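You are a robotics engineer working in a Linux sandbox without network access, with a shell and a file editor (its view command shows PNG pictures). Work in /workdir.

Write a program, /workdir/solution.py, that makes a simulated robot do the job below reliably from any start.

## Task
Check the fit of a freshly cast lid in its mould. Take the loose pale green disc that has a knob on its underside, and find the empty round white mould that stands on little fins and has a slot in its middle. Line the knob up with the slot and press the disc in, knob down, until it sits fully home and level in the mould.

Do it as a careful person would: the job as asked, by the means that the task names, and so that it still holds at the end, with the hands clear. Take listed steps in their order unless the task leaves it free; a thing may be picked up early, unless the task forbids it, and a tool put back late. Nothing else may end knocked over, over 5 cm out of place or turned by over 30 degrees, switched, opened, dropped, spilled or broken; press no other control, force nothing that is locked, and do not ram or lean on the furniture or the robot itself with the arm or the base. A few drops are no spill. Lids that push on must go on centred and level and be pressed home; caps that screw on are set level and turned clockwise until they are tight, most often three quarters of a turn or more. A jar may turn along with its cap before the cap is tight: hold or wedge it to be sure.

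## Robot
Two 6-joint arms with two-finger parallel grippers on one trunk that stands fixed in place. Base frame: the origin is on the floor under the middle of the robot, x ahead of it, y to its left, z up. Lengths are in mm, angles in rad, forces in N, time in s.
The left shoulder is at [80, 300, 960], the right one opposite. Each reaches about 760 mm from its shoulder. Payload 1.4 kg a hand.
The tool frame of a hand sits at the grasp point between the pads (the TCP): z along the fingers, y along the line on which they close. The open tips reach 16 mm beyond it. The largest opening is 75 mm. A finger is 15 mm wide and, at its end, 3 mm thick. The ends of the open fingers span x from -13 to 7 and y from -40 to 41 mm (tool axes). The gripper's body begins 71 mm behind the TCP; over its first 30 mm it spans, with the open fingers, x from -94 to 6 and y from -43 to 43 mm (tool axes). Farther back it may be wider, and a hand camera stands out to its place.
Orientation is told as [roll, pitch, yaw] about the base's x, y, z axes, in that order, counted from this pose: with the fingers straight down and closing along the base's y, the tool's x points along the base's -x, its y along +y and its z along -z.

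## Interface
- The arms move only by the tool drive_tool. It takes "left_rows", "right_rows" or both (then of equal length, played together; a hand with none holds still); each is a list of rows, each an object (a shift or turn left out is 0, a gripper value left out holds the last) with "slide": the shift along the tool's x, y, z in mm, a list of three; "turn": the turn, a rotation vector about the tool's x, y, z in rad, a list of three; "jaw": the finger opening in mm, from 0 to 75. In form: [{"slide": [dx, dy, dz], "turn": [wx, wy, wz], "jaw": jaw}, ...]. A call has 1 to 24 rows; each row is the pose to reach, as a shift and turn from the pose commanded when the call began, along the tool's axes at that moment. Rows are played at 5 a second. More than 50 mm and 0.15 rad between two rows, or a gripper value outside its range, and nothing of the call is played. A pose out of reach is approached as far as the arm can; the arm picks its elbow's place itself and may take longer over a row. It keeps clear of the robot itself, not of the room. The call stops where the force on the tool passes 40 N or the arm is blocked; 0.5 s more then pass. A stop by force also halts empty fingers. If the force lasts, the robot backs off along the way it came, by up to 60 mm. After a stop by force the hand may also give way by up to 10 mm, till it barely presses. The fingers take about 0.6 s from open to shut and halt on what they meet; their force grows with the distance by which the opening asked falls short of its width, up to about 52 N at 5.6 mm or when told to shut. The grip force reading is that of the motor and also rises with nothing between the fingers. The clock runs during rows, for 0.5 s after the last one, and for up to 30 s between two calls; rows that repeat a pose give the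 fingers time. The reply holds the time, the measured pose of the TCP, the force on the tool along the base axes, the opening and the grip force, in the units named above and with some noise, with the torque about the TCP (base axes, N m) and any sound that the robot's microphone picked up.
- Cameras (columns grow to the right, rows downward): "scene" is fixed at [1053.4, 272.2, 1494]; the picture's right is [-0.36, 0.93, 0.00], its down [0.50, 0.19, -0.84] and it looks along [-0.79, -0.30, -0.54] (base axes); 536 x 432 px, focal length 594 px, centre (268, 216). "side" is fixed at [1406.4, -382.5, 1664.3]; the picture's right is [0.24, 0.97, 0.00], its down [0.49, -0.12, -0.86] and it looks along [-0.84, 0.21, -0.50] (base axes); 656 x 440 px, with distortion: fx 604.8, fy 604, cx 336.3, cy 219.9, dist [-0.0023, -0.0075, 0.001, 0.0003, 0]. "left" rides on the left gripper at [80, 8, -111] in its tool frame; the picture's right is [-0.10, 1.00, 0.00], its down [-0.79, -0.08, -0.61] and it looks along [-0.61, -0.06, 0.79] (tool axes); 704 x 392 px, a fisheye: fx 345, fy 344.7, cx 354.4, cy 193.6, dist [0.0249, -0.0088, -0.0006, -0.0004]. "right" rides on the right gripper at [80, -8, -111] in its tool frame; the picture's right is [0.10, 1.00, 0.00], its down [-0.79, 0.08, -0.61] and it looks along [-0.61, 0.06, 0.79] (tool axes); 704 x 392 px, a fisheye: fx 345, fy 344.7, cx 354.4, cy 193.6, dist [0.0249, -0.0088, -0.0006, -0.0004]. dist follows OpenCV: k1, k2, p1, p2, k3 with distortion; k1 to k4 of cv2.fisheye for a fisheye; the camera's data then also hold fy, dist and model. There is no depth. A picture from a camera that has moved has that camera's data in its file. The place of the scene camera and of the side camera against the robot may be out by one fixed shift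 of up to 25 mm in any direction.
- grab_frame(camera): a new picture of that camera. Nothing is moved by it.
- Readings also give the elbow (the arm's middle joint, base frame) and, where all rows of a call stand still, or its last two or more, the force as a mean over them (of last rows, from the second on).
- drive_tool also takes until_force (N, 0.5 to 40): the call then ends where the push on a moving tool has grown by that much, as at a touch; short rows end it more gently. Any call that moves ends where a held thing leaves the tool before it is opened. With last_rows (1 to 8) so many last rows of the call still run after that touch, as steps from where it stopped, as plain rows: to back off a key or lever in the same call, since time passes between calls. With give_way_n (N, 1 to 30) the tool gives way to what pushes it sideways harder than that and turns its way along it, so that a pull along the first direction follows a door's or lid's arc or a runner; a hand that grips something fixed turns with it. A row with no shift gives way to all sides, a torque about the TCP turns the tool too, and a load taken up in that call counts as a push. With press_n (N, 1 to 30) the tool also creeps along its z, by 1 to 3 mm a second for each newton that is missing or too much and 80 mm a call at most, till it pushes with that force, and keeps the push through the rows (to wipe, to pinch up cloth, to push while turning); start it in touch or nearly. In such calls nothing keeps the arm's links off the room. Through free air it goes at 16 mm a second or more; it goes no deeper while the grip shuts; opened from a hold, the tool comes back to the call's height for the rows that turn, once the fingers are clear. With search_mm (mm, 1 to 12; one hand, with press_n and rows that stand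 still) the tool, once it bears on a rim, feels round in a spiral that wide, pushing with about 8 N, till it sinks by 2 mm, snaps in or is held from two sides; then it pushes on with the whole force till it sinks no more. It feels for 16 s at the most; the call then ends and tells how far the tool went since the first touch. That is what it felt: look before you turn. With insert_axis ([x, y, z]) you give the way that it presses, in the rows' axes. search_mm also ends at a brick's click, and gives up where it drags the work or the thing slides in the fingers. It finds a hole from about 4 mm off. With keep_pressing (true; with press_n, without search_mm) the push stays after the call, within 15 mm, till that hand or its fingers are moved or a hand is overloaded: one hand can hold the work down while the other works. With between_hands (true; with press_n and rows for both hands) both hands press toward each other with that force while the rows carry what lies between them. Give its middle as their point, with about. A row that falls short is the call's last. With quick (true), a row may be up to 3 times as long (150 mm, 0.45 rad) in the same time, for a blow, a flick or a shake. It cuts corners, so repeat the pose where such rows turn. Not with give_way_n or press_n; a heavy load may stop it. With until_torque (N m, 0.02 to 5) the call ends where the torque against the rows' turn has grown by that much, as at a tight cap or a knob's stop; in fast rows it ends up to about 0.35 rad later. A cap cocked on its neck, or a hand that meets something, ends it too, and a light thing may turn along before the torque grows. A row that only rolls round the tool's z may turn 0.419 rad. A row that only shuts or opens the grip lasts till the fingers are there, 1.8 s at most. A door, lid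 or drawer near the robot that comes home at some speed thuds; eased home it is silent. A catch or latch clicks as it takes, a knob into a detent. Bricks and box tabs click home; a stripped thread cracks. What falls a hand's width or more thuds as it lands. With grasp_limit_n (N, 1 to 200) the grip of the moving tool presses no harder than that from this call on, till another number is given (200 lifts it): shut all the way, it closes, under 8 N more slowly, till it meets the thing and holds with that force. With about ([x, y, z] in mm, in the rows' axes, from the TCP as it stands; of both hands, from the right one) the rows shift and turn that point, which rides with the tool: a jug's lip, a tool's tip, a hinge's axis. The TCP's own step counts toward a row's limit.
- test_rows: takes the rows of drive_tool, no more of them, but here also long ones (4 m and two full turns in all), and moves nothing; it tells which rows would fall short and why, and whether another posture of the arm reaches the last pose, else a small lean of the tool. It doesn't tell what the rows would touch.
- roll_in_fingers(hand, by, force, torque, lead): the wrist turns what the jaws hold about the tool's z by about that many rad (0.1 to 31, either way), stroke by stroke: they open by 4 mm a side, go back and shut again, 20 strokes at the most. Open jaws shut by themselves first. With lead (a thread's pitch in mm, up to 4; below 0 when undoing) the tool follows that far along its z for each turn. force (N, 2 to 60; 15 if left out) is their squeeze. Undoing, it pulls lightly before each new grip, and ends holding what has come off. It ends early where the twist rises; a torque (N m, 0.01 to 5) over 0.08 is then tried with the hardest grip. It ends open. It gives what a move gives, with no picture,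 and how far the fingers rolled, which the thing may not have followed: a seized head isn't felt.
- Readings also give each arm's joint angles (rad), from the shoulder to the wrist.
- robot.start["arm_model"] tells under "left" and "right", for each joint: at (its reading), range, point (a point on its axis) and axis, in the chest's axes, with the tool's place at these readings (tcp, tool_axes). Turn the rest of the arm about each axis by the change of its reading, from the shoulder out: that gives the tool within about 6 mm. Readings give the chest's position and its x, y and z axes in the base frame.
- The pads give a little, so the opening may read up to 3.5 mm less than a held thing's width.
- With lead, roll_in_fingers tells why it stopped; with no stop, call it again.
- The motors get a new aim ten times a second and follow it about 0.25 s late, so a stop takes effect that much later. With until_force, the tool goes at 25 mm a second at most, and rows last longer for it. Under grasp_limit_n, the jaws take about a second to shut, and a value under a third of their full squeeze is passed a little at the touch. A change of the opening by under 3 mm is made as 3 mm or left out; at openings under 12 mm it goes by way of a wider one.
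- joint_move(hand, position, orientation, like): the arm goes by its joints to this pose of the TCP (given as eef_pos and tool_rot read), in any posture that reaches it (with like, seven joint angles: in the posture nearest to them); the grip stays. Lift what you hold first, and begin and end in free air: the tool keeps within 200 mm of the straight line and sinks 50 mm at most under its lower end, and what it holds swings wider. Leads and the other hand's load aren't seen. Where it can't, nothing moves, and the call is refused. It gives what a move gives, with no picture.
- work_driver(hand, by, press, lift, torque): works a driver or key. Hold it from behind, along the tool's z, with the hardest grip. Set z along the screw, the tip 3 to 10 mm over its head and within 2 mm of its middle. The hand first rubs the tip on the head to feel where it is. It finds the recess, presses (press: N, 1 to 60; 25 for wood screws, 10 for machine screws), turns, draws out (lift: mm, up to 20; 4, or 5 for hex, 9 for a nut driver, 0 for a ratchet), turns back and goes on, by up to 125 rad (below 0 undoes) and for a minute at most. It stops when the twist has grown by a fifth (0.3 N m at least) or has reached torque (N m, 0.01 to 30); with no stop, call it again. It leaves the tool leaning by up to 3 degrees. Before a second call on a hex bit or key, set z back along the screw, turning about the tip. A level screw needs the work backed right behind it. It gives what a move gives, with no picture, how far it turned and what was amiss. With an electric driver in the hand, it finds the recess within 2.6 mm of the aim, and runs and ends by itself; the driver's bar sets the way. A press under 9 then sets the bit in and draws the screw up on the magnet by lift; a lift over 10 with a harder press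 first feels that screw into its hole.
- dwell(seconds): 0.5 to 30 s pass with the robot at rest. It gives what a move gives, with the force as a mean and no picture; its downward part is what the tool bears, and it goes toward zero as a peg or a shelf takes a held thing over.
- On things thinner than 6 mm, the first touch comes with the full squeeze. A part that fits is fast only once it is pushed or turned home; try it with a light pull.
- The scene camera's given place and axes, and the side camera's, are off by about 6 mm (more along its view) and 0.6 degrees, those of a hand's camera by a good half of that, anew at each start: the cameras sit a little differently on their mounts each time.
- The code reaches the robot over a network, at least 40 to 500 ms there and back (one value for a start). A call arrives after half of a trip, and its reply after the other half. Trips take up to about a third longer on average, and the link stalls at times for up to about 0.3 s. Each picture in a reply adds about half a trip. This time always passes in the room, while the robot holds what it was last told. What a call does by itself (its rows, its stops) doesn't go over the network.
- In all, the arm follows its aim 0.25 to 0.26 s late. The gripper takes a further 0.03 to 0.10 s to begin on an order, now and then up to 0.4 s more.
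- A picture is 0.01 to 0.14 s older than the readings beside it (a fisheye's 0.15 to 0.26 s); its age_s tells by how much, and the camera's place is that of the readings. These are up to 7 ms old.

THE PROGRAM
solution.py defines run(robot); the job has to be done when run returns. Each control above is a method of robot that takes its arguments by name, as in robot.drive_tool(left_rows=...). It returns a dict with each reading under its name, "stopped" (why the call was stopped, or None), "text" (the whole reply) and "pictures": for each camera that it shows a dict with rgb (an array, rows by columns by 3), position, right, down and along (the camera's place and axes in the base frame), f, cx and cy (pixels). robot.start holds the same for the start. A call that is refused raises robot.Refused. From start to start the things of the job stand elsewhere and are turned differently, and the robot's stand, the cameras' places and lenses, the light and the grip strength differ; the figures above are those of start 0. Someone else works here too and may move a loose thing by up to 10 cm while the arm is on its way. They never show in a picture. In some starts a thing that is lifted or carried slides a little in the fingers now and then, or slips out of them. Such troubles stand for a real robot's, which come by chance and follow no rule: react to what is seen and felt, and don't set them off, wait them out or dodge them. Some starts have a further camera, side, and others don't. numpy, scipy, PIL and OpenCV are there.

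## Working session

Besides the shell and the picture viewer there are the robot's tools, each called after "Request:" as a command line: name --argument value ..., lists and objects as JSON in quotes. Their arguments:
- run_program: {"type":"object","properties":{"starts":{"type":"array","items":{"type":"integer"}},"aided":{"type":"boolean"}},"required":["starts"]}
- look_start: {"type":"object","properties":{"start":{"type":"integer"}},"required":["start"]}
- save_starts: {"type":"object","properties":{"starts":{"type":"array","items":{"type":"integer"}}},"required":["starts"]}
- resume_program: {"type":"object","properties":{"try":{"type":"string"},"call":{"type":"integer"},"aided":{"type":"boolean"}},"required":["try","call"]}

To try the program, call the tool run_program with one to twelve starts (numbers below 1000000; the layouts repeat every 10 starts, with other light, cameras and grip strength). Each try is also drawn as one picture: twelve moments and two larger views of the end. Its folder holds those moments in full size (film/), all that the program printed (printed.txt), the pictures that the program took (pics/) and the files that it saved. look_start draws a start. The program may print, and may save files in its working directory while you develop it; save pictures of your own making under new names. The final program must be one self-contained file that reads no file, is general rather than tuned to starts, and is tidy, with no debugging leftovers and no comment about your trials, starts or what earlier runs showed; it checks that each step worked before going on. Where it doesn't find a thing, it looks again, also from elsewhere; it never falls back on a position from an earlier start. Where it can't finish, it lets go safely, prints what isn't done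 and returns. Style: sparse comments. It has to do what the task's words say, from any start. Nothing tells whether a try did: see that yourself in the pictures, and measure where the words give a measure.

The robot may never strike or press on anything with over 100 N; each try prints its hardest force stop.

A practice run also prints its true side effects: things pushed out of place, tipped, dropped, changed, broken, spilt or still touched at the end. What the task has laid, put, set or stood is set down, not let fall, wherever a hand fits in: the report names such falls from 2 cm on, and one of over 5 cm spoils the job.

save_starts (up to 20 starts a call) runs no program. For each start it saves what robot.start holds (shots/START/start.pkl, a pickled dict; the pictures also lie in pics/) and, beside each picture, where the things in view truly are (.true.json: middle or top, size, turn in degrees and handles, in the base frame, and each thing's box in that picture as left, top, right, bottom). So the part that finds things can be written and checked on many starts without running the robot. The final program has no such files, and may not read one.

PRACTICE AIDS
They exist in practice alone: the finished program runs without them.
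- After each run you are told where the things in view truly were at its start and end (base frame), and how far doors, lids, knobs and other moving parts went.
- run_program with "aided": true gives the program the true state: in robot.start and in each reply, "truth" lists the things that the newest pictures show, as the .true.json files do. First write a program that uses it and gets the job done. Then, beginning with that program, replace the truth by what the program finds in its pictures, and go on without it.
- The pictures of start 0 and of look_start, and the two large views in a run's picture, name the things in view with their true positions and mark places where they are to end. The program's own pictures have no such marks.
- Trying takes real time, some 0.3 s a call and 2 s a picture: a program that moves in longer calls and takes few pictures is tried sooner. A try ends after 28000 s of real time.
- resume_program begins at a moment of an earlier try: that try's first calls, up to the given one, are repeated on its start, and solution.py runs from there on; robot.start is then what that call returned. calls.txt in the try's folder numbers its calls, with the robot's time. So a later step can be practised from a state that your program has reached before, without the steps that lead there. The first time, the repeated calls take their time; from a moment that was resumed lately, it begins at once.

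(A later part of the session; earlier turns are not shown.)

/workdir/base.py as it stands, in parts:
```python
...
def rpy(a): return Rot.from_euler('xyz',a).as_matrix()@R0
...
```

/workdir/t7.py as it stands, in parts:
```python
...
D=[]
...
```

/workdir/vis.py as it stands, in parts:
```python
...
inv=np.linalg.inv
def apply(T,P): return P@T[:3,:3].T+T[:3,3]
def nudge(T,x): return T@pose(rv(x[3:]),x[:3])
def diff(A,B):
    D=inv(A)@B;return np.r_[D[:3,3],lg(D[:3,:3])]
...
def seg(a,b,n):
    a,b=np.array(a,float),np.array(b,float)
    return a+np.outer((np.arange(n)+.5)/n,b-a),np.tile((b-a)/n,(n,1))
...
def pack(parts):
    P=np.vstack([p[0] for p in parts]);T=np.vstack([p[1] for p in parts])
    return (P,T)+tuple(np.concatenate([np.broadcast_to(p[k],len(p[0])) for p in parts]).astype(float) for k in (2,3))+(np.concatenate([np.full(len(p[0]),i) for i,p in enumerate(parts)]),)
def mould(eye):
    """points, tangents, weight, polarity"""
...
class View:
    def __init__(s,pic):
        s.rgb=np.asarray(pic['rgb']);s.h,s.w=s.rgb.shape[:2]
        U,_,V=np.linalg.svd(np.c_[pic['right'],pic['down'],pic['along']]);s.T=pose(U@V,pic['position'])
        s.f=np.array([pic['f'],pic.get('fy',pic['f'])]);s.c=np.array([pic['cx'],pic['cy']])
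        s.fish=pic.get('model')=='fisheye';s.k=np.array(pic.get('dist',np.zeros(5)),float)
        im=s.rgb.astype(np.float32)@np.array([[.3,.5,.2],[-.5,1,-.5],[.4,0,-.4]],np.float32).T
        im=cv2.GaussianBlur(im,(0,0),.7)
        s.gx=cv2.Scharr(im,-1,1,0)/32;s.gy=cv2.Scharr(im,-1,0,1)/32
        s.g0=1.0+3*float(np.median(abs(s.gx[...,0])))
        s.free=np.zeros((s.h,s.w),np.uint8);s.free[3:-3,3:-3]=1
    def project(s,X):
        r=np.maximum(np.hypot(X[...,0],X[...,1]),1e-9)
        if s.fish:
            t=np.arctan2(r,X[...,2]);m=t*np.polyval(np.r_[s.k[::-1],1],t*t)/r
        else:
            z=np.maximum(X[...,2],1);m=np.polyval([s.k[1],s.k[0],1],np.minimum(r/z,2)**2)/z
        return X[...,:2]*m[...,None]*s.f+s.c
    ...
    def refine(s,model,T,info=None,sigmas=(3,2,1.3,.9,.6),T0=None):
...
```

View /workdir/v/a.png

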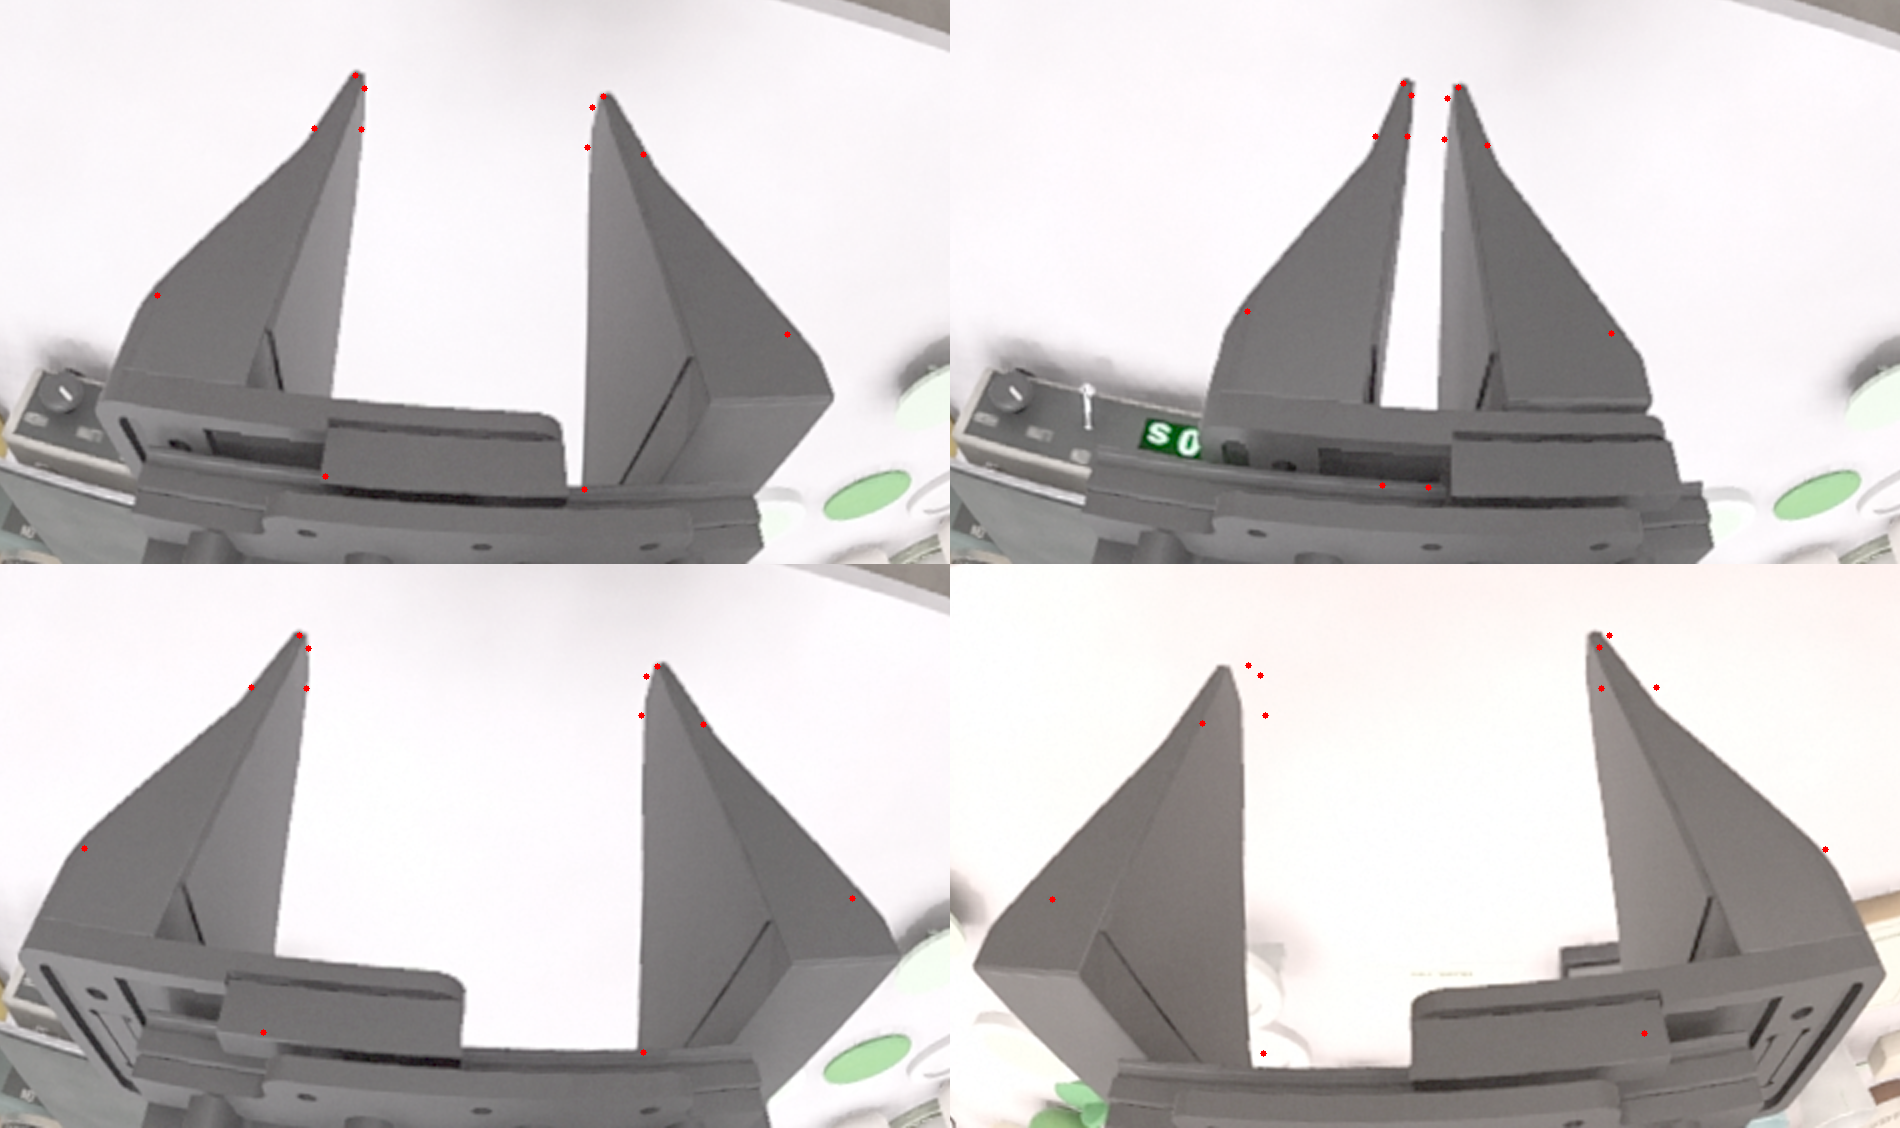

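```bash
cd /workdir && cat > t8.py <<'E'
from t7 import *
V=np.array([(-26,0,-20),(-7,0,11),(3,0,16),(6,2.3,16),(6,7,-9),(6,23,-45)],float);V0=V.copy()
N=[20,6,4,14,14]
def fingers(jaw):
    parts=[]
    for sg in (1,-1):
        W=(V+[0,jaw/2,0])*[1,sg,1]
        for i,n in enumerate(N):
            a,b=(W[i],W[i+1])[::sg]
            parts.append((*seg(a,b,n),1,POL))
    out=pack(parts);return lambda eye:out
info=np.diag([.02]*3+[3e4]*3)
for POL in (1,-1):
    d=D[4];print(POL,d['v'].refine(fingers(d['jaw']),inv(d['M']),info,(6,4,2,1))['score'])
POL=1 if D[4]['v'].refine(fingers(D[4]['jaw']),inv(D[4]['M']),info,(6,4,2,1))['score']<.4 else -1
G=sorted({d['g'] for d in D});X={g:np.zeros(6) for g in G}
for it in range(5):
    n=18+6*len(G);A=np.zeros((n,n));b=np.zeros(n);sc=[]
    for d in D:
        v=d['v'];T0=nudge(inv(d['M']),X[d['g']]);f=v.refine(fingers(d['jaw']),T0,info,(8,5,3,2,1.2) if it==0 else (2,1.2));sc.append(f['score'])
        if f['score']<.4: continue
        def res(T): return ((v.project(apply(T,fingers(d['jaw'])(0)[0][f['idx']]))-f['uv'])*f['n']).sum(1)*np.sqrt(f['W'])/1.5
        r=res(T0);J=np.zeros((len(r),n));k=18+6*G.index(d['g'])
        for i in range(18):
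            V.flat[i]+=1e-3;J[:,i]=(res(T0)-r)/1e-3;V.flat[i]-=1e-3
        for i in range(6): J[:,k+i]=(res(nudge(T0,np.eye(6)[i]*1e-4))-r)/1e-4
        A+=J.T@J;b-=J.T@r
    w=np.r_[np.tile([.05,1,.05],6),np.tile([1/4]*3+[1/.005**2]*3,len(G))];cur=np.r_[(V-V0).ravel(),np.concatenate([X[g] for g in G])]
    w[[2,17]]=100
    x=np.linalg.solve(A+np.diag(w),b-w*cur);V+=x[:18].reshape(6,3)
    for i,g in enumerate(G): X[g]+=x[18+6*i:24+6*i]
    print(it,np.mean(sc),np.sort(sc)[:6],V.round(2).tolist())
XX=np.array([X[g] for g in G])*[1,1,1,57,57,57];print(XX.mean(0),XX.std(0),abs(XX).max(0))
for sd in ('left','right'): print(XX[[g[1]==sd for g in G]].mean(0))
for d in D[:10]:
    f=d['v'].refine(fingers(d['jaw']),inv(d['M']),info,(8,5,3,2,1.2,.7));print(d['g'],d['jaw'],'%.2f'%f['score'],diff(inv(d['M']),f['T'])*[1,1,1,57,57,57])
E
python t8.py
```

```text
1 0.18300888356378464
-1 0.7355030996732175
0 0.7598360915890684 [0.62 0.62 0.63 0.63 0.64 0.66] [[-34.35, 0.96, -20.0], [-6.43, -0.1, 13.09], [4.62, 0.08, 16.18], [6.67, 2.46, 16.64], [7.0, 7.35, -11.92], [7.19, 20.77, -45.01]]
1 0.8983129274671608 [0.74 0.75 0.78 0.78 0.78 0.8 ] [[-35.61, 1.18, -20.0], [-6.2, -0.18, 13.07], [5.23, 0.13, 15.71], [6.78, 2.5, 16.02], [6.84, 7.5, -12.26], [6.9, 21.13, -45.0]]
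2 0.9195792275806762 [0.75 0.76 0.79 0.79 0.81 0.82] [[-35.66, 1.2, -19.99], [-6.13, -0.19, 13.14], [5.37, 0.15, 15.72], [6.72, 2.55, 15.79], [6.84, 7.53, -12.37], [6.89, 21.15, -45.01]]
3 0.9255670245972648 [0.76 0.76 0.79 0.8  0.82 0.82] [[-35.66, 1.2, -19.99], [-6.08, -0.2, 13.18], [5.46, 0.17, 15.74], [6.74, 2.57, 15.59], [6.83, 7.54, -12.37], [6.89, 21.15, -45.01]]
4 0.9283704428229019 [0.76 0.76 0.79 0.81 0.82 0.82] [[-35.67, 1.2, -19.99], [-6.03, -0.2, 13.22], [5.52, 0.17, 15.74], [6.75, 2.59, 15.48], [6.84, 7.54, -12.37], [6.89, 21.15, -45.01]]
[-0.02 -0.6  -0.01  0.09  0.   -0.02] [2.98 1.7  3.46 0.13 0.12 0.12] [9.44 4.16 7.13 0.32 0.3  0.34]
[ 0.13 -0.82 -0.57  0.09 -0.04 -0.04]
[-0.17 -0.37  0.54  0.09  0.04 -0.  ]
(4, 'right') 50.0 0.95 [ 0.55  0.28 -0.67 -0.19  0.02 -0.  ]
(4, 'right') 24.8 0.93 [ 1.22  0.23 -1.81 -0.17 -0.   -0.04]
(4, 'right') 8.0 0.93 [ 0.73  0.24 -0.86 -0.27  0.07 -0.06]
(4, 'right') 69.3 0.94 [ 0.66  0.3  -0.8  -0.12 -0.04  0.05]
(4, 'right') 74.9 0.94 [ 0.62  0.27 -0.79 -0.1  -0.05  0.02]
(4, 'left') 50.0 0.94 [ 2.42 -4.04 -3.8   0.17 -0.13 -0.16]
(4, 'left') 24.8 0.92 [ 3.09 -3.97 -5.05  0.18 -0.15 -0.11]
(4, 'left') 8.0 0.81 [ 0.75 -4.42 -0.97  0.4   0.04  0.28]
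(4, 'left') 68.9 0.95 [ 2.52 -4.03 -4.28  0.17 -0.15 -0.15]
(4, 'left') 74.9 0.94 [ 2.51 -4.06 -4.05  0.16 -0.15 -0.16]
```

```bash
mkdir -p /workdir/src && cd /workdir/src && cat > a_geom.py <<'E'
"""Seat the knobbed disc in its slotted mould. Lengths in mm, angles in rad, poses are 4 x 4 matrices."""
import math

import cv2
import numpy as np
from numpy.linalg import inv, norm

# The disc: origin in its top face, x along the knob, which is half an ellipse.
DISC_R, DISC_T, KNOB_LONG, KNOB_DEEP, KNOB_THICK = 34.5, 4.6, 13.9, 21.25, 2.5
TIPPED = math.atan2(KNOB_DEEP, DISC_R - 2.7)
# The mould: origin in the plane of its rim, x along the slot.
MOULD_R, MOULD_H, PLATE_T, BEVEL, RECESS_R, RECESS_D = 48.0, 35.15, 9.55, 0.9, 35.75, 4.7
SLOT_LONG, SLOT_WIDE, FIN_R, FIN_THICK = 15.7, 3.1, 47.15, 2.4
# The robot.
UPPER_ARM, FOREARM, WRIST_LINK, FOREARM_BEND, MAX_STRETCH = 264.0, 252.2, 74.0, math.atan2(60, 245), 509.0
WRIST_TO_TCP = np.array([44, 0, 166.3])
JOINT_RANGE = np.array([[-2.5, -1.535, 0.04, -1.535, -1.535, -2.059], [2.5, 2.059, 3.05, 1.535, 1.535, 2.059]])
FINGER = np.array([[-35.7, 1.2, -20], [-6.0, -0.2, 13.2], [5.5, 0.2, 15.7], [6.75, 2.6, 15.5], [6.85, 7.55, -12.4],
                   [6.9, 21.15, -45]])
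OPEN = 75.0
BENCH_GUESS = 900.0

X, Y, Z = np.eye(3)
DOWN = np.diag([-1.0, 1, -1])
deg = math.radians


def rot(w):
    return cv2.Rodrigues(np.asarray(w, float))[0]


def pose(p=(0, 0, 0), R=np.eye(3)):
    T = np.eye(4)
    T[:3, :3], T[:3, 3] = R, p
    return T


def turn(w):
    return pose(R=rot(w))


def twist(x):
    return pose(x[:3], rot(x[3:]))


def diff(A, B):
    """The twist that takes A to B, in A's axes."""
    D = inv(A) @ B
    return np.concatenate([D[:3, 3], cv2.Rodrigues(D[:3, :3])[0].ravel()])


def apply(T, P):
    return P @ T[:3, :3].T + T[:3, 3]


def unit(v):
    return v / np.maximum(norm(v, axis=-1, keepdims=True), 1e-9)


def heading(a):
    return np.array([math.cos(a), math.sin(a), 0])


def leaning(azimuth, tilt):
    """The tool's axes with the fingers leaning out by tilt towards azimuth."""
    return rot(Z * azimuth) @ rot(-Y * tilt) @ DOWN


def slope(T):
    return math.acos(np.clip(T[2, 2], -1, 1))


def forward(q, base):
    swing, pitch = rot(Z * q[0]), q[1] + q[2] + q[3] - math.pi
    angles, links = np.array([q[1], q[1] + q[2] - FOREARM_BEND, pitch]), [UPPER_ARM, FOREARM, -WRIST_LINK]
    R = swing @ rot(Y * pitch) @ rot(X * q[4]) @ rot(Z * q[5]) @ DOWN
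    return pose(base + swing @ [20 + np.sin(angles) @ links, 0, np.cos(angles) @ links] + R @ WRIST_TO_TCP, R)


def inverse(T, base):
    """Joint angles for a tool pose, and by how much the pose lies beyond the stretched arm."""
    w = T[:3, 3] - T[:3, :3] @ WRIST_TO_TCP - base
    swing = math.atan2(w[1], w[0])
    M = rot(-Z * swing) @ T[:3, :3] @ DOWN
    pitch = math.atan2(M[0, 2], M[2, 2])
    r, z = math.hypot(w[0], w[1]) - 20 + WRIST_LINK * math.sin(pitch), w[2] + WRIST_LINK * math.cos(pitch)
    far = math.hypot(r, z)
    d = min(max(far, 20), UPPER_ARM + FOREARM - 0.01)
    shoulder = math.atan2(r, z) - math.acos((UPPER_ARM ** 2 + d * d - FOREARM ** 2) / (2 * UPPER_ARM * d))
    elbow = FOREARM_BEND + math.acos((d * d - UPPER_ARM ** 2 - FOREARM ** 2) / (2 * UPPER_ARM * FOREARM))
    return np.array([swing, shoulder, elbow, pitch - shoulder - elbow + math.pi,
                     math.asin(max(-1, min(1, -M[1, 2]))), math.atan2(M[1, 0], M[1, 1])]), max(0.0, far - d)


def joint_room(q):
    """How far the arm is from its limits, roughly in mm."""
    stretch = math.sqrt(UPPER_ARM ** 2 + FOREARM ** 2 + 2 * UPPER_ARM * FOREARM * math.cos(max(0, q[2] - FOREARM_BEND)))
    return min(MAX_STRETCH - stretch, 150 * (q - JOINT_RANGE[0]).min(), 150 * (JOINT_RANGE[1] - q).min())


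E
cat > b_vision.py <<'E'
# An outline model maps the eye's place to rows of point (3), tangent (3), weight and polarity.

def edge(P, T, weight=1.0, polarity=0):
    return np.column_stack([P, T, np.broadcast_to(weight, len(P)), np.full(len(P), polarity)])


def segment(a, b, n):
    a, b = np.array(a, float), np.array(b, float)
    return a + np.outer((np.arange(n) + 0.5) / n, b - a), np.tile((b - a) / n, (n, 1))


def crossing(P, eye, z):
    """Radius at which the line of sight to P crosses the level z; nan if it doesn't."""
    s = (z - P[:, 2]) / (eye[2] - P[:, 2] + 1e-9)
    return np.where((s > 0) & (s < 1), norm((P + s[:, None] * (eye - P))[:, :2], axis=1), np.nan)


RING = np.array([heading(a) for a in (np.arange(120) + 0.5) * math.pi / 60])
ROUND = np.cross(Z, RING) * math.pi / 60
ARCH = np.array([[KNOB_LONG * math.cos(a), 0, -DISC_T - KNOB_DEEP * math.sin(a)] for a in np.linspace(0, math.pi, 41)])


def mould_model(eye):
    P = RING * RECESS_R
    far = ((P - eye) * RING).sum(1) > 0.15 * norm(eye)
    floor = P - Z * RECESS_D
    parts = [edge(P, ROUND * RECESS_R, far & (eye[2] > 8), 1),
             edge(floor, ROUND * RECESS_R, far & (crossing(floor, eye, 0) < RECESS_R - 0.3), -1)]
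    corners = np.array([[1, 1, 1], [-1, 1, 1], [-1, -1, 1], [1, -1, 1], [1, 1, 1]]) * [SLOT_LONG, SLOT_WIDE, -RECESS_D]
    for i in range(4):
        P, T = segment(corners[i], corners[i + 1], 4 if i % 2 else 16)
        parts.append(edge(P, T, 1.5 * (crossing(P, eye, 0) < RECESS_R - 1), 1))
    r = MOULD_R - BEVEL
    for z, up in ((-BEVEL, 1), (BEVEL - PLATE_T, -1)):
        P = RING * r + Z * z
        a, b = ((eye - P) * RING).sum(1), (eye[2] - z) * up
        graze = np.arctan2(b, a) - np.sign(b) * np.arccos(np.clip(BEVEL / np.hypot(a, b), 0, 1))
        P = P + BEVEL * (RING * np.cos(graze)[:, None] + np.outer(np.sin(graze) * up, Z))
        parts.append(edge(P, ROUND * r, 0.7 * ((graze > 0) & (graze < math.pi / 2))))
    parts.append(flanks(eye, MOULD_R, -BEVEL, BEVEL - PLATE_T))
    for k in range(4):
        Q = rot(Z * k * math.pi / 2)
        e = eye @ Q
        for y in (FIN_THICK, -FIN_THICK):
            for upright, (P, T) in enumerate([segment((25, y, -MOULD_H), (FIN_R, y, -MOULD_H), 10),
                                              segment((FIN_R, y, 1 - MOULD_H), (FIN_R, y, -PLATE_T - 1), 12)]):
                facing = e[1] * np.sign(y) > FIN_THICK + 2 or (upright and e[0] > FIN_R)
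                behind = (e[0] < 0) & (abs(y + P[:, 0] / (P[:, 0] - e[0] + 1e-9) * (e[1] - y)) < FIN_R + 2)
                behind |= crossing(P, e, 1.5 - PLATE_T) < MOULD_R + 1
                parts.append(edge(P @ Q.T, T @ Q.T, 0.7 * (facing & ~behind)))
    return np.vstack(parts)


def flanks(eye, r, top, bottom):
    a, b = math.atan2(eye[1], eye[0]), math.acos(min(1, r / (norm(eye[:2]) + 1e-9)))
    return np.vstack([edge(*segment(p + Z * top, p + Z * bottom, 4), 1.5) for p in (r * heading(a + b), r * heading(a - b))])


def plate_model(eye):
    P = RING * DISC_R
    near = ((eye - P) * RING).sum(1) > 0
    return np.vstack([edge(P, ROUND * DISC_R, near | (eye[2] > 0)),
                      edge(P - Z * DISC_T, ROUND * DISC_R, near | (eye[2] < -DISC_T)),
                      flanks(eye, DISC_R, -0.6, 0.6 - DISC_T)])


def knob_model(eye):
    T, parts = np.diff(ARCH, axis=0), []
    for side in (1, -1):
        P = ARCH[1:] - T / 2 + Y * side * KNOB_THICK
        face, band = eye[1] * side > KNOB_THICK, ((eye - P) * np.cross(T, Y)).sum(1) > 0
        under_plate = crossing(P, eye, -DISC_T) < DISC_R + 1
        parts.append(edge(P, T, (face | band) * np.where(face & band, 0.6, 1) * ~under_plate))
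    return np.vstack(parts)


def disc_model(eye):
    return np.vstack([plate_model(eye), knob_model(eye)])


def finger_model(jaw):
    parts = []
    for side in (1, -1):
        V = (FINGER + Y * jaw / 2) * [1, side, 1]
        parts += [edge(*segment(*V[i:i + 2][::side], n), 1, -1) for i, n in enumerate((20, 6, 4, 14, 14))]
    return lambda eye: np.vstack(parts)


def in_mould(P):
    r, z = np.hypot(P[..., 0], P[..., 1]), P[..., 2]
    return (r < MOULD_R + 0.5) & (z > -PLATE_T) & (z < 0.3) & ~((r < RECESS_R - 0.3) & (z > 0.3 - RECESS_D))


def in_disc(P):
    x, y, z = np.moveaxis(P, -1, 0)
    knob = (abs(y) < KNOB_THICK + 1.5) & (np.hypot(x / (KNOB_LONG + 1), (z + DISC_T) / (KNOB_DEEP + 1)) < 1)
    return (z < 1) & (knob | (np.hypot(x, y) < DISC_R + 1) & (z > -DISC_T - 1))


class Fit:
    """A model's pose in a camera's frame; score is the share of its visible outline that lies on edges."""

    def __init__(self, T, score=0.0, mass=0.0, seen=0.0, info=np.zeros((6, 6))):
        self.T, self.score, self.mass, self.seen, self.info = T, score, mass, seen, info


def stiffness(shift, angle):
    return np.diag(1 / np.concatenate([np.broadcast_to(shift, 3), np.broadcast_to(angle, 3)]) ** 2.0)


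class View:
    PAD = 200

    def __init__(self, picture):
        self.rgb = np.asarray(picture["rgb"]).astype(np.float32)
        U, _, V = np.linalg.svd(np.column_stack([picture["right"], picture["down"], picture["along"]]))
        self.given = pose(picture["position"], U @ V)
        self.f = np.array([picture["f"], picture.get("fy", picture["f"])])
        self.centre = np.array([picture["cx"], picture["cy"]])
        self.fisheye = picture.get("model") == "fisheye"
        dist = list(picture.get("dist", [0, 0]))
        self.lens = (dist if self.fisheye else dist[:2])[::-1] + [1]
        mix = np.array([[0.3, 0.5, 0.2], [-0.5, 1, -0.5], [0.4, 0, -0.4]], np.float32)
        self.tones = cv2.GaussianBlur(self.rgb @ mix.T, (0, 0), 0.7)
        self.gx, self.gy = cv2.Scharr(self.tones, -1, 1, 0) / 32, cv2.Scharr(self.tones, -1, 0, 1) / 32
        self.grain = 1 + 3 * float(np.median(abs(self.gx[..., 0])))
        self.free = np.zeros(self.rgb.shape[:2], np.uint8)
        self.free[3:-3, 3:-3] = 2
        self.mount, self.jaw, self.solids, self.maps = np.eye(4), 0.0, {}, None

    def project(self, P):
        r = np.maximum(np.hypot(P[..., 0], P[..., 1]), 1e-9)
        t = np.arctan2(r, P[..., 2]) if self.fisheye else r / np.maximum(P[..., 2], 1)
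        return P[..., :2] * (t * np.polyval(self.lens, np.minimum(t, 2) ** 2) / r)[..., None] * self.f + self.centre

    def ray(self, uv):
        x = (uv - self.centre) / self.f
        t = d = max(norm(x), 1e-9)
        for _ in range(4):
            t = d / np.polyval(self.lens, min(t, 2) ** 2)
        t = t if self.fisheye else math.atan(t)
        return np.append(x * math.sin(t) / d, math.cos(t))

    def mask_hand(self, mount, jaw):
        """In free, 0 is out of sight, 1 a finger and 2 open view."""
        self.mount, self.jaw = mount, jaw
        finger = np.vstack([[-45, 1, -58], FINGER, [7, 26, -58]]) + Y * jaw / 2
        body = np.array([[11, -72, -54], [11, 72, -54], [11, 72, -110], [11, -72, -110]])
        for V, value in ((finger, 1), (finger * [1, -1, 1], 1), (body, 0)):
            P = np.vstack([segment(a, b, 12)[0] for a, b in zip(V, np.roll(V, 1, 0))])
            shape = cv2.fillPoly(np.zeros_like(self.free), [np.int32(self.project(apply(inv(mount), P)))], 1)
            covered = cv2.dilate(shape, np.ones((9, 9))) > 0
            self.free[covered] = np.minimum(self.free[covered], value)

    def at(self, image, uv):
        i = np.round(uv).astype(int)
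        return image[np.clip(i[..., 1], 0, image.shape[0] - 1), np.clip(i[..., 0], 0, image.shape[1] - 1)]

    def outline(self, model, T):
        E = model(inv(T)[:3, 3])
        E = E[E[:, 6] > 0]
        P = apply(T, E[:, :3])
        uv = self.project(P)
        d = (self.project(P + 0.01 * E[:, 3:6] @ T[:3, :3].T) - uv) * 100
        return E[:, :3], uv, unit(d)[:, ::-1] * [-1, 1], E[:, 6] * np.minimum(1, norm(d, axis=1) / 2), E[:, 7]

    def visible(self, P, uv):
        between_fingers = abs(apply(self.mount, P)[:, 1]) < self.jaw / 2 + 2.5
        ok = self.at(self.free, uv) + between_fingers >= 2
        for inside, T in self.solids.items():
            ok &= ~inside(apply(inv(T), P[:, None] - unit(P)[:, None] * np.arange(0, 105, 3)[:, None])).any(1)
        return ok

    def peaks(self, uv, normal, polarity, reach):
        """Offsets and strengths of the edges along each normal."""
        d = np.arange(-reach, reach + 0.01, 0.5)
        grid = (uv[:, None] + normal[:, None] * d[:, None]).astype(np.float32)
        gx, gy = (cv2.remap(g, grid[..., 0], grid[..., 1], cv2.INTER_CUBIC) for g in (self.gx, self.gy))
        nx, ny = normal.T[:, :, None, None]
        across, along = gx * nx + gy * ny, norm(gy * nx - gx * ny, axis=2)[:, 1:-1]
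        g = np.where(polarity[:, None] != 0, np.maximum(0, across[..., 0] * polarity[:, None]), norm(across, axis=2))
        left, mid, right = g[:, :-2], g[:, 1:-1], g[:, 2:]
        peak = (mid > left) & (mid >= right)
        offset = d[1:-1] + peak * 0.25 * (left - right) / np.minimum(left - 2 * mid + right, -1e-6)
        q = np.maximum(mid - 1.5 * along, 0) ** 2
        return offset, peak * q / (q + self.grain ** 2)

    def refine(self, model, T, prior=stiffness(30, 0.2), widths=(3, 2, 1.3, 0.9, 0.6), guess=None):
        guess = T if guess is None else guess
        for width in widths:
            P, uv, normal, weight, polarity = self.outline(model, T)
            ok = self.visible(apply(T, P), uv)
            if ok.sum() < 15:
                return Fit(T)
            seen = weight[ok].sum() / weight.sum()
            P, uv, normal, weight, polarity = P[ok], uv[ok], normal[ok], weight[ok], polarity[ok]
            J = np.column_stack([((self.project(apply(T @ twist(e * 1e-4), P)) - uv) * normal).sum(1) * 1e4 for e in np.eye(6)])
            offset, strength = self.peaks(uv, normal, polarity, math.ceil(2.5 * width) + 1)
            x, back = np.zeros(6), prior @ diff(T, guess)
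            for _ in range(6):
                match = strength * np.exp(-0.5 * ((offset - (J @ x)[:, None]) / width) ** 2)
                total = match.sum(1)
                W = weight * total / (total + 0.25) / max(width, 1) ** 2
                info = J.T @ (J * W[:, None])
                x = np.linalg.solve(info + prior, J.T @ (W * (match * offset).sum(1) / (total + 1e-9)) + back)
            T = T @ twist(x)
        mass = float(weight @ match.max(1))
        return Fit(T, mass / weight.sum(), mass, seen, info)

    def evidence(self, model, T, width=0.7):
        """Outline found on edges, less a charge for outline that is missing."""
        P, uv, normal, weight, polarity = self.outline(model, T)
        if not len(P):
            return 0.0
        offset, strength = self.peaks(uv, normal, polarity, 3)
        match = (strength * np.exp(-0.5 * (offset / width) ** 2)).max(1)
        return float((weight * self.visible(apply(T, P), uv)) @ (match - 0.25))

    def edge_maps(self):
        if self.maps is None:
            self.maps = []
            for c, s, _ in (heading(k * math.pi / 12) for k in range(12)):
                across, along, row = self.gx * c + self.gy * s, norm(self.gy * c - self.gx * s, axis=2), []
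                for g in (norm(across, axis=2), across[..., 0], -across[..., 0]):
                    q = np.maximum(g - 2 * along, 0) ** 2
                    q = (q / (q + self.grain ** 2) * (self.free == 2)).astype(np.float32)
                    q = cv2.GaussianBlur(cv2.dilate(q, np.ones((3, 3))), (0, 0), 1.0)
                    row.append(np.pad((q - 0.6 * cv2.blur(q, (21, 21)))[::2, ::2], self.PAD))
                self.maps.append(row)
        return self.maps

    def slide(self, model, T, reach):
        """Shift the outline over the picture, by up to reach pixels, to where it fits best."""
        _, uv, normal, weight, polarity = self.outline(model, T)
        maps, r = self.edge_maps(), int(min(reach / 2, self.PAD / 2))
        way = np.round(np.arctan2(normal[:, 1], normal[:, 0]) * 12 / math.pi).astype(int) % 24
        kind = (polarity * np.where(way >= 12, -1, 1)).astype(int)
        votes = np.zeros((2 * r + 1, 2 * r + 1), np.float32)
        for (u, v), k, j, w in zip((np.round(uv / 2).astype(int) + self.PAD).tolist(), way % 12, kind, np.float32(weight)):
            m = maps[k][j]
            if r <= u < m.shape[1] - r and r <= v < m.shape[0] - r:
                votes += w * m[v - r:v + r + 1, u - r:u + r + 1]
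        v, u = np.unravel_index(votes.argmax(), votes.shape)
        middle = self.project(T[:3, 3])
        return votes.max() / weight.sum(), turn(np.cross(self.ray(middle), self.ray(middle + [2 * (u - r), 2 * (v - r)]))) @ T


E
cd /workdir && cat src/a_geom.py src/b_vision.py > lib0.py && cat > t9.py <<'E'
from lib0 import *
import pickle,kin,time
st=pickle.load(open('shots/3/start.pkl','rb'))
for sd,y in (('left',300),('right',-300)):
    T=pose(st[sd+'_eef_pos'],kin.rpy(st[sd+'_tool_rot']));b=np.array([60,y,960.]);q,o=inverse(T,b);print(q.round(3),st[sd+'_joint angles'],diff(T,forward(q,b)).round(4),joint_room(q))
t=time.time()
for i in range(1000): joint_room(inverse(T,b)[0])
print(time.time()-t)
print(knob_model(np.array([100,0,-10.]))[[2,37],6], {k:v for k,v in st['pictures']['left'].items() if k!='rgb'})
E
python t9.py
```

```text
[-0.002  0.465  1.621  1.065 -0.009 -0.005] [0.002, 0.464, 0.0, 1.621, 1.063, 1.562, -0.003] [ 0.  0. -0.  0.  0.  0.] 70.52963632211858
[-0.006  0.466  1.627  1.041 -0.007  0.004] [-0.005, 0.466, 0.0, 1.628, 1.04, 1.578, -0.003] [-0.  0.  0.  0.  0.  0.] 74.08495044446735
0.01626873016357422
[1. 0.] {'position': array([315.9, 307.9, 998.9]), 'right': array([ 0.1053,  0.9944, -0.0104]), 'down': array([ 0.7918, -0.0775,  0.6058]), 'along': array([ 0.6015, -0.072 , -0.7956]), 'f': 345.0, 'cx': 354.4, 'cy': 193.6, 'fy': 344.7, 'dist': array([ 0.0249, -0.0088, -0.0006, -0.0004]), 'model': 'fisheye', 'age_s': 0.193}
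```

```bash
cd /workdir/src && cat > c_world.py <<'E'
class Setback(Exception):
    """A step didn't work; the job is taken up again from a fresh look."""


class Estimate:
    """Kalman filter over each arm's joint errors (a fixed and a wandering part), the bench height and the things."""
    BENCH, MOULD, DISC = 24, slice(25, 28), slice(28, 31)
    WANDER, PLAY = deg(0.6), deg(0.1)

    def __init__(self):
        arm = [deg(1.5)] + [deg(2.8)] * 5 + [self.WANDER] * 6
        self.x, self.P = np.zeros(31), np.diag(np.array(arm * 2 + [6] + [30, 30, 1] * 2, float) ** 2)
        self.x[self.BENCH] = BENCH_GUESS

    def reset(self, part, value, spread):
        self.x[part], self.P[part], self.P[:, part] = value, 0, 0
        self.P[part, part] = np.diag(np.square(spread))

    def moved(self, first, way):
        part, keep = slice(first + 6, first + 12), math.exp(-way / 1.5)
        self.x[part] *= keep
        self.P[part] *= keep
        self.P[:, part] *= keep
        self.P[part, part] += np.eye(6) * (self.WANDER ** 2 * (1 - keep ** 2) + self.PLAY ** 2 * min(1, way / 0.01))

    def linearise(self, seen):
        T = seen(self.x)
        return T, np.column_stack([diff(T, seen(self.x + e * 1e-3)) * 1e3 for e in np.eye(len(self.x))])

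    def predict(self, seen):
        T, J = self.linearise(seen)
        return T, J @ self.P @ J.T

    def update(self, seen, T, noise):
        before = self.x
        for _ in range(3):
            G, J = self.linearise(seen)
            gain = self.P @ J.T @ inv(J @ self.P @ J.T + noise)
            self.x = before + gain @ (diff(G, T) + J @ (self.x - before))
        self.P = self.P - gain @ J @ self.P
        self.P = (self.P + self.P.T) / 2


class Arm:
    """Takes true tool poses and drives the joints to them, pushing through their friction."""
    FRICTION = np.array([4, 12, 12, 12, 8, 7]) * 1e-3

    def __init__(self, robot, side, estimate):
        self.robot, self.side, self.estimate = robot, side, estimate
        self.first, self.sign = (0, 1) if side == "left" else (12, -1)
        self.base = np.round(robot.start["chest position"], -1) + [60, 300 * self.sign, 0]
        self.q = None
        self.read(robot.start)
        self.aim, self.lag = self.q, np.array([self.FRICTION, -self.FRICTION])
        self.mount, self.mount_score = inv(forward(self.q, self.base)) @ View(robot.start["pictures"][side]).given, 0.0
        self.view(robot.start["pictures"][side])

    def read(self, reply):
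        roll, pitch, yaw = reply[self.side + "_tool_rot"]
        q = inverse(pose(reply[self.side + "_eef_pos"], rot(Z * yaw) @ rot(Y * pitch) @ rot(X * roll) @ DOWN), self.base)[0]
        if self.q is not None:
            self.estimate.moved(self.first, norm(q - self.q))
        self.q, self.jaw = q, reply[self.side + "_gripper_width"]
        self.force, self.stopped = np.array(reply[self.side + "_wrist_force"]), reply["stopped"]

    def view(self, picture=None):
        """A picture of the hand's camera. The open fingers in it tell how the camera sits on its mount."""
        view = View(picture or self.robot.grab_frame(camera=self.side)["pictures"][self.side])
        if self.jaw > OPEN - 1 and self.mount_score < 0.88:
            fit = view.refine(finger_model(self.jaw), inv(self.mount), stiffness(7, 0.005), (12, 8, 5, 3, 2, 1.2, 0.7))
            if fit.score > max(0.55, self.mount_score):
                self.mount, self.mount_score = inv(fit.T), fit.score
        view.mask_hand(self.mount, self.jaw)
        return view

    def errors(self, x=None):
        x = self.estimate.x if x is None else x
        return x[self.first:self.first + 6] + x[self.first + 6:self.first + 12]

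    def tool(self, x=None):
        return forward(self.q + self.errors(x), self.base)

    def camera(self, x=None):
        return self.tool(x) @ self.mount

    def solve(self, T):
        q, beyond = inverse(T, self.base)
        q = q - self.errors()
        return q, joint_room(q) - beyond

    def room(self, *poses):
        return min(self.solve(T)[1] for T in poses)

    def azimuth(self, p):
        return math.atan2(p[1] - self.base[1], p[0] - self.base[0])

    def send(self, aims, jaw=None, **options):
        for i in range(0, len(aims), 24):
            start, rows = forward(self.aim, self.base), []
            for q in aims[i:i + 24]:
                d = diff(start, forward(q, self.base))
                rows.append({"slide": d[:3].tolist(), "turn": d[3:].tolist(), **({} if jaw is None else {"jaw": jaw})})
            self.read(self.robot.drive_tool(**{self.side + "_rows": rows}, **options))
            self.aim = q
            if self.stopped or abs(self.q - self.aim).max() > 0.2:
                self.aim = self.q
                return

    def follow(self, path, jaw=None, learn=True):
        marks, n = np.vstack([self.q, path]), len(path)
        ways = [np.clip((marks[min(i + 3, n)] - marks[max(i - 2, 0)]) / 1e-3, -1, 1) for i in range(n)]
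        rest, band = self.lag.mean(0), (self.lag[0] - self.lag[1]) / 2
        aims = [q + rest + band * way for q, way in zip(path, ways)]
        self.send(aims + aims[-1:] * 2 + [path[-1] + rest], jaw)
        if self.stopped:
            raise Setback("the %s arm was stopped: %s" % (self.side, self.stopped))
        if learn:
            short = np.clip(path[-1] - self.q, -0.008, 0.008)
            self.lag += 0.15 * short * abs(ways[-1]) + 0.35 * short * np.clip([ways[-1], -ways[-1]], 0, 1)
            self.lag = np.clip(self.lag, -2.5 * self.FRICTION, 2.5 * self.FRICTION)

    def go(self, *goals, pace=30.0, jaw=None, within=None, learn=True):
        """Straight lines through the goals, at pace mm a row; within trims the end to so many mm."""
        path, here, q = [], self.tool(), self.q
        for goal in goals:
            end, room = self.solve(goal)
            if room < 0:
                raise Setback("a pose is out of the %s arm's reach" % self.side)
            d = diff(here, goal)
            n = math.ceil(max(norm(d[:3]) / pace, norm(d[3:]) / min(0.1, pace / 200), 0.01))
            knots = [(0, q)] + [(i, a) for i in range(1, n) for a, room in [self.solve(here @ twist(d * i / n))] if room > 0]
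            at, angles = zip(*knots, (n, end))
            path += list(np.column_stack([np.interp(np.arange(1, n + 1), at, a) for a in np.transpose(angles)]))
            here, q = goal, end
        self.follow(path, jaw, learn)
        for _ in range(4 if within else 0):
            d = diff(forward(q, self.base), forward(self.q, self.base))
            if norm(d[:3]) < within and norm(d[3:]) < within / 60:
                break
            self.follow([q], learn=learn)

    def fingers(self, jaw, **options):
        self.send([self.aim] * 4, jaw, **options)


E
cat > dev.py <<'E'


import pickle, time
np.set_printoptions(precision=2, suppress=True, linewidth=200)
NOTES = []
def note(*a, **k):
    NOTES.append((len(Recorder.log), ' '.join(x if isinstance(x, str) else ('%.2f' % x if isinstance(x, float) else str(x)) for x in a), k))
class Recorder:
    log = []
    def __init__(s, robot):
        s.robot, s.start, s.Refused = robot, robot.start, robot.Refused
        s.log.append(('start', {}, robot.start))
    def __getattr__(s, name):
        def call(**kw):
            r = getattr(s.robot, name)(**kw); s.log.append((name, kw, r)); return r
        return call
def truth(name='knobbed disc casting'):
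    for _, _, r in Recorder.log[::-1]:
        for t in r.get('truth') or []:
            if t['name'] == name: return t
_run = run
def run(robot):
    try: _run(Recorder(robot))
    finally:
        pickle.dump((Recorder.log, NOTES), open('log.pkl', 'wb'))
        open('notes.txt', 'w').write('\n'.join('%d %s' % n[:2] for n in NOTES) + '\n')
E
cat > x1.py <<'E'
def run(robot):
    est = Estimate()
    a = Arm(robot, 'right', est)
    note(a.mount_score, a.mount[:3, 3])
    T = pose([520, -200, 1010], leaning(0.2, deg(45)))
    a.go(pose([330, -330, 1040], leaning(0, deg(25))), T)
    rng = np.random.default_rng(0)
    def trial(size, n):
        for i in range(n):
            G = T @ twist(rng.normal(size=6) * np.r_[[size] * 3, [size / 300] * 3]); out = []
            for k in range(3):
                a.go(G, pace=10); d = diff(G, a.tool()); out.append('%5.1f %5.1f %5.1f %.2f |' % (*(G[:3, :3] @ d[:3]), np.degrees(norm(d[3:]))))
            note('size', size, *out, (a.lag * 1e3).round().astype(int).tolist())
    trial(10, 6); trial(1.5, 10)
    R = forward(a.q, a.base); e = np.array([math.atan2((R[:3,:3]@DOWN)[2,1],(R[:3,:3]@DOWN)[2,2]), -math.asin((R[:3,:3]@DOWN)[2,0]), math.atan2((R[:3,:3]@DOWN)[1,0],(R[:3,:3]@DOWN)[0,0])])
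    q = a.q
    r = robot.joint_move(hand='right', position=R[:3, 3].tolist(), orientation=e.tolist()); a.read(r); a.aim = q
    note('joint_move', (a.q - q) * 1e3, r['text'][:300])
    trial(1.5, 8)
E
cd /workdir && cat src/a_geom.py src/b_vision.py src/c_world.py src/x1.py src/dev.py > solution.py
```

```text
(no output)
```

Request:
run_program --starts '[2]' --aided true

```text
start 2: the program ran to its end; ended at 107 s after 74 calls; force stops 0; side effects: none; picture: runs/005_start2/film.png
truly, at the start (base frame, mm): knobbed disc casting middle [587.0, -129.0, 913.0], turned -143.0 degrees; mould knob small top [583.0, 43.0, 930.0], turned -64.0 degrees; vibrator switch middle [625.0, -570.0, 929.0], turned to -0.0 degrees (shut 0.0, open 50.0); ink pad middle [649.0, 405.0, 907.0], turned -90.0 degrees; vibration dial middle [627.0, -622.0, 934.0], turned to 0.0 degrees (shut 0.0, open 120.0); mould drawer middle [553.0, 290.0, 775.0], slid to 0.0 (shut 0.0, open 360.0)
truly, at the end (base frame, mm): knobbed disc casting middle [587.0, -129.0, 913.0], turned -143.0 degrees; mould knob small top [583.0, 43.0, 930.0], turned -64.0 degrees; small finned lid mould middle [583.0, 43.0, 917.0], turned -64.0 degrees; finishing drawer middle [553.0, -290.0, 775.0], slid to 0.0 (shut 0.0, open 360.0); flat disc casting middle [752.0, -109.0, 912.0], turned -90.0 degrees; large flat lid mould middle [752.0, -109.0, 907.0], turned -90.0 degrees; flat pot lid middle [718.0, 5.0, 903.0], turned -90.0 degrees; knobbed pot lid middle [870.0, -96.0, 916.0], turned -70.0 degrees; small flat lid mould middle [723.0, 120.0, 905.0], turned -90.0 degrees; vibrator switch middle [625.0, -570.0, 929.0], turned to -0.0 degrees (shut 0.0, open 50.0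); vibrating plate middle [720.0, -560.0, 989.0], slid to 0.0 (shut -2.0, open 5.0); large fluted pot middle [933.0, -165.0, 948.0], turned -90.0 degrees; vibrating table middle [720.0, -560.0, 935.0], turned -90.0 degrees; ink pad middle [649.0, 405.0, 907.0], turned -90.0 degrees; mould drawer middle [553.0, 290.0, 775.0], slid to 0.0 (shut 0.0, open 360.0); vibration dial middle [627.0, -622.0, 934.0], turned to 0.0 degrees (shut 0.0, open 120.0)
truly, parts that move: vibrator switch turns from 0 (shut) to 50 (open) degrees: -0 at the start, -0 to -0 on the way, -0 at the end; vibration dial turns from 0 (shut) to 120 (open) degrees: 0 at the start, 0 to 0 on the way, 0 at the end; mould drawer slides from 0 (shut) to 360 (open) mm: 0 at the start, 0 to 0 on the way, 0 at the end; finishing drawer slides from 0 (shut) to 360 (open) mm: 0 at the start, 0 to 0 on the way, 0 at the end; vibrating plate slides from -2 (shut) to 5 (open) mm: 0 at the start, 0 to 0 on the way, 0 at the end
```

```bash
cd /workdir && cat runs/005*/notes.txt
```

```text
1 0.94 [  81.64  -10.05 -118.34]
5 size 10  -1.8   0.3  -1.6 0.34 |   0.2   0.9  -0.2 0.21 |  -0.6  -0.8  -0.1 0.13 | [[3, 11, 9, 12, 8, 7], [-6, -11, -12, -9, -7, -5]]
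8 size 10  -0.5  -1.6  -0.6 0.20 |   1.0  -0.7   1.3 0.45 |  -0.4  -0.8  -0.3 0.15 | [[6, 12, 8, 12, 6, 6], [-4, -11, -12, -8, -7, -4]]
11 size 10  -1.1   0.4  -0.2 0.27 |  -0.4  -0.1   0.3 0.04 |   0.3   1.1   0.5 0.16 | [[6, 12, 9, 8, 6, 6], [-5, -10, -11, -10, -7, -4]]
14 size 10  -0.9  -1.4  -1.0 0.26 |  -0.1   0.2  -0.3 0.28 |   0.5   1.1  -0.2 0.34 | [[6, 12, 6, 8, 4, 6], [-5, -10, -11, -7, -5, -5]]
17 size 10  -0.4   0.7  -0.2 0.20 |  -0.1  -0.0  -0.2 0.36 |  -0.1  -0.0  -0.2 0.12 | [[6, 11, 8, 6, 2, 6], [-5, -11, -11, -10, -6, -5]]
20 size 10   0.4   0.6   0.8 0.33 |  -0.1  -0.4   0.1 0.13 |   0.8   0.9   0.8 0.40 | [[4, 12, 8, 7, 4, 5], [-6, -11, -11, -7, -4, -6]]
23 size 1.50  -1.1  -0.5  -0.3 0.16 |   0.6  -0.3   0.1 0.18 |   0.5  -0.4  -0.4 0.14 | [[4, 11, 8, 6, 2, 4], [-5, -11, -10, -8, -4, -6]]
26 size 1.50  -0.3  -0.0  -0.5 0.22 |  -0.2  -0.1  -0.4 0.25 |   0.8  -0.5   0.2 0.12 | [[4, 11, 8, 7, 4, 6], [-5, -11, -10, -7, -4, -4]]
29 size 1.50  -0.4  -0.8  -0.3 0.14 |   0.6  -0.2   0.9 0.35 |  -0.7  -0.9  -0.5 0.20 | [[6, 12, 7, 5, 4, 5], [-5, -10, -11, -7, -4, -3]]
32 size 1.50   0.0   0.1   0.2 0.22 |   0.1   0.3  -0.6 0.05 |   0.1   0.1  -0.4 0.08 | [[6, 12, 6, 8, 3, 4], [-5, -10, -12, -6, -4, -3]]
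35 size 1.50  -0.4   0.5   0.3 0.13 |   0.5   0.4  -0.3 0.27 |   0.8  -0.0  -0.1 0.31 | [[6, 11, 8, 7, 4, 5], [-5, -12, -11, -7, -4, -2]]
38 size 1.50  -0.3  -0.5  -0.9 0.26 |   1.8  -0.1   2.2 0.29 |   0.8  -0.2   1.0 0.27 | [[6, 10, 9, 7, 4, 5], [-5, -14, -7, -7, -3, -4]]
41 size 1.50  -0.1  -0.3   1.3 0.25 |  -0.1   0.0   0.8 0.20 |  -0.4   0.2  -1.1 0.24 | [[6, 13, 9, 7, 4, 4], [-5, -13, -8, -6, -3, -5]]
44 size 1.50  -1.0  -0.7  -1.7 0.36 |  -0.5  -0.2  -0.7 0.08 |   0.8   0.3  -0.8 0.07 | [[7, 11, 8, 8, 3, 4], [-5, -13, -11, -5, -5, -5]]
47 size 1.50  -0.5   0.3  -0.7 0.20 |   0.9   0.3   2.6 0.34 |  -0.9  -0.6  -0.4 0.36 | [[7, 12, 8, 7, 3, 5], [-5, -13, -10, -7, -6, -5]]
50 size 1.50  -0.8   0.3  -0.1 0.20 |  -0.9   0.9  -0.5 0.25 |   1.1  -0.2   0.2 0.22 | [[7, 11, 6, 8, 4, 6], [-6, -12, -10, -6, -7, -5]]
51 joint_move [ 0.92  0.2   0.14 -0.31 -1.24  0.76] time: 73.1
left_eef_pos: [237.5, 461.8, 1033.9]
left_tool_rot: [0.0, -0.004, 0.005]
left_wrist_force: [0.5, -0.2, -0.5]
left_moment: [-0.02, 0.01, -0.02]
left_gripper_width: 74.9
left_finger_force: 0.0
left_joint angles: [-0.632, 0.024, 0.0, 1.585, 1.529, 1.569, -0.627]
left_elbow: [80.9, 315.9, 122
54 size 1.50  -1.1   1.2  -0.4 0.34 |  -0.1  -0.5  -0.8 0.29 |   0.2  -0.2  -0.8 0.07 | [[7, 11, 8, 4, 5, 6], [-7, -13, -9, -9, -6, -4]]
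57 size 1.50  -0.9   0.1  -1.9 0.28 |   0.2   0.4   0.3 0.20 |  -0.4   0.3   0.1 0.13 | [[7, 11, 6, 3, 4, 6], [-8, -13, -10, -9, -7, -4]]
60 size 1.50   0.5  -1.5   1.6 0.20 |   0.5  -0.6  -0.7 0.19 |   0.5   1.4  -0.4 0.23 | [[8, 10, 6, 4, 6, 6], [-7, -14, -9, -9, -6, -6]]
63 size 1.50  -0.8   0.1   0.5 0.12 |   1.1   0.5   1.3 0.37 |  -0.4   1.0  -0.4 0.09 | [[8, 11, 6, 4, 7, 6], [-8, -13, -8, -9, -6, -5]]
66 size 1.50  -0.5   0.1  -0.3 0.14 |   0.3  -1.1   0.0 0.08 |   0.2  -0.1   0.1 0.15 | [[8, 11, 5, 4, 6, 6], [-8, -13, -9, -8, -6, -5]]
69 size 1.50  -0.2   0.1  -0.7 0.14 |   0.7  -1.2   0.8 0.20 |   0.5  -0.3   0.7 0.09 | [[9, 11, 7, 4, 4, 6], [-8, -13, -8, -9, -9, -4]]
72 size 1.50   0.9  -0.7   2.1 0.54 |   0.2   0.5  -1.4 0.32 |   0.2   0.0  -0.6 0.25 | [[8, 11, 6, 8, 3, 6], [-8, -14, -9, -8, -4, -6]]
75 size 1.50  -0.6  -1.0  -0.6 0.22 |   0.1   1.0  -0.4 0.19 |   0.2  -0.2   0.1 0.10 | [[8, 11, 5, 10, 4, 6], [-7, -14, -12, -7, -4, -4]]
```

```bash
cd /workdir && cat > src/x1.py <<'E'
def run(robot):
    est = Estimate()
    a = Arm(robot, 'right', est)
    T = pose([520, -200, 1010], leaning(0.2, deg(45)))
    a.go(pose([330, -330, 1040], leaning(0, deg(25))), T)
    q0 = a.q; base = a.aim
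    f = lambda v: ' '.join('%.1f' % x for x in v)
    out = []
    for i in range(8):
        a.send([a.aim]); out.append((a.q - q0) * 1e3)
    for j in range(6): note('still', j, f(np.array(out)[:, j]))
    for j, st, n in ((0, .5, 24), (1, 1., 28)):
        out = []
        for s in (1, -1):
            for i in range(n + 8 * (s < 0)):
                a.send([a.aim + np.eye(6)[j] * st * s * 1e-3]); out.append((a.q - q0) * 1e3)
        out = np.array(out); note('ramp', j, f(out[:, j])); note('others', out.std(0))
E
cat src/a_geom.py src/b_vision.py src/c_world.py src/x1.py src/dev.py > solution.py
```

```text
(no output)
```

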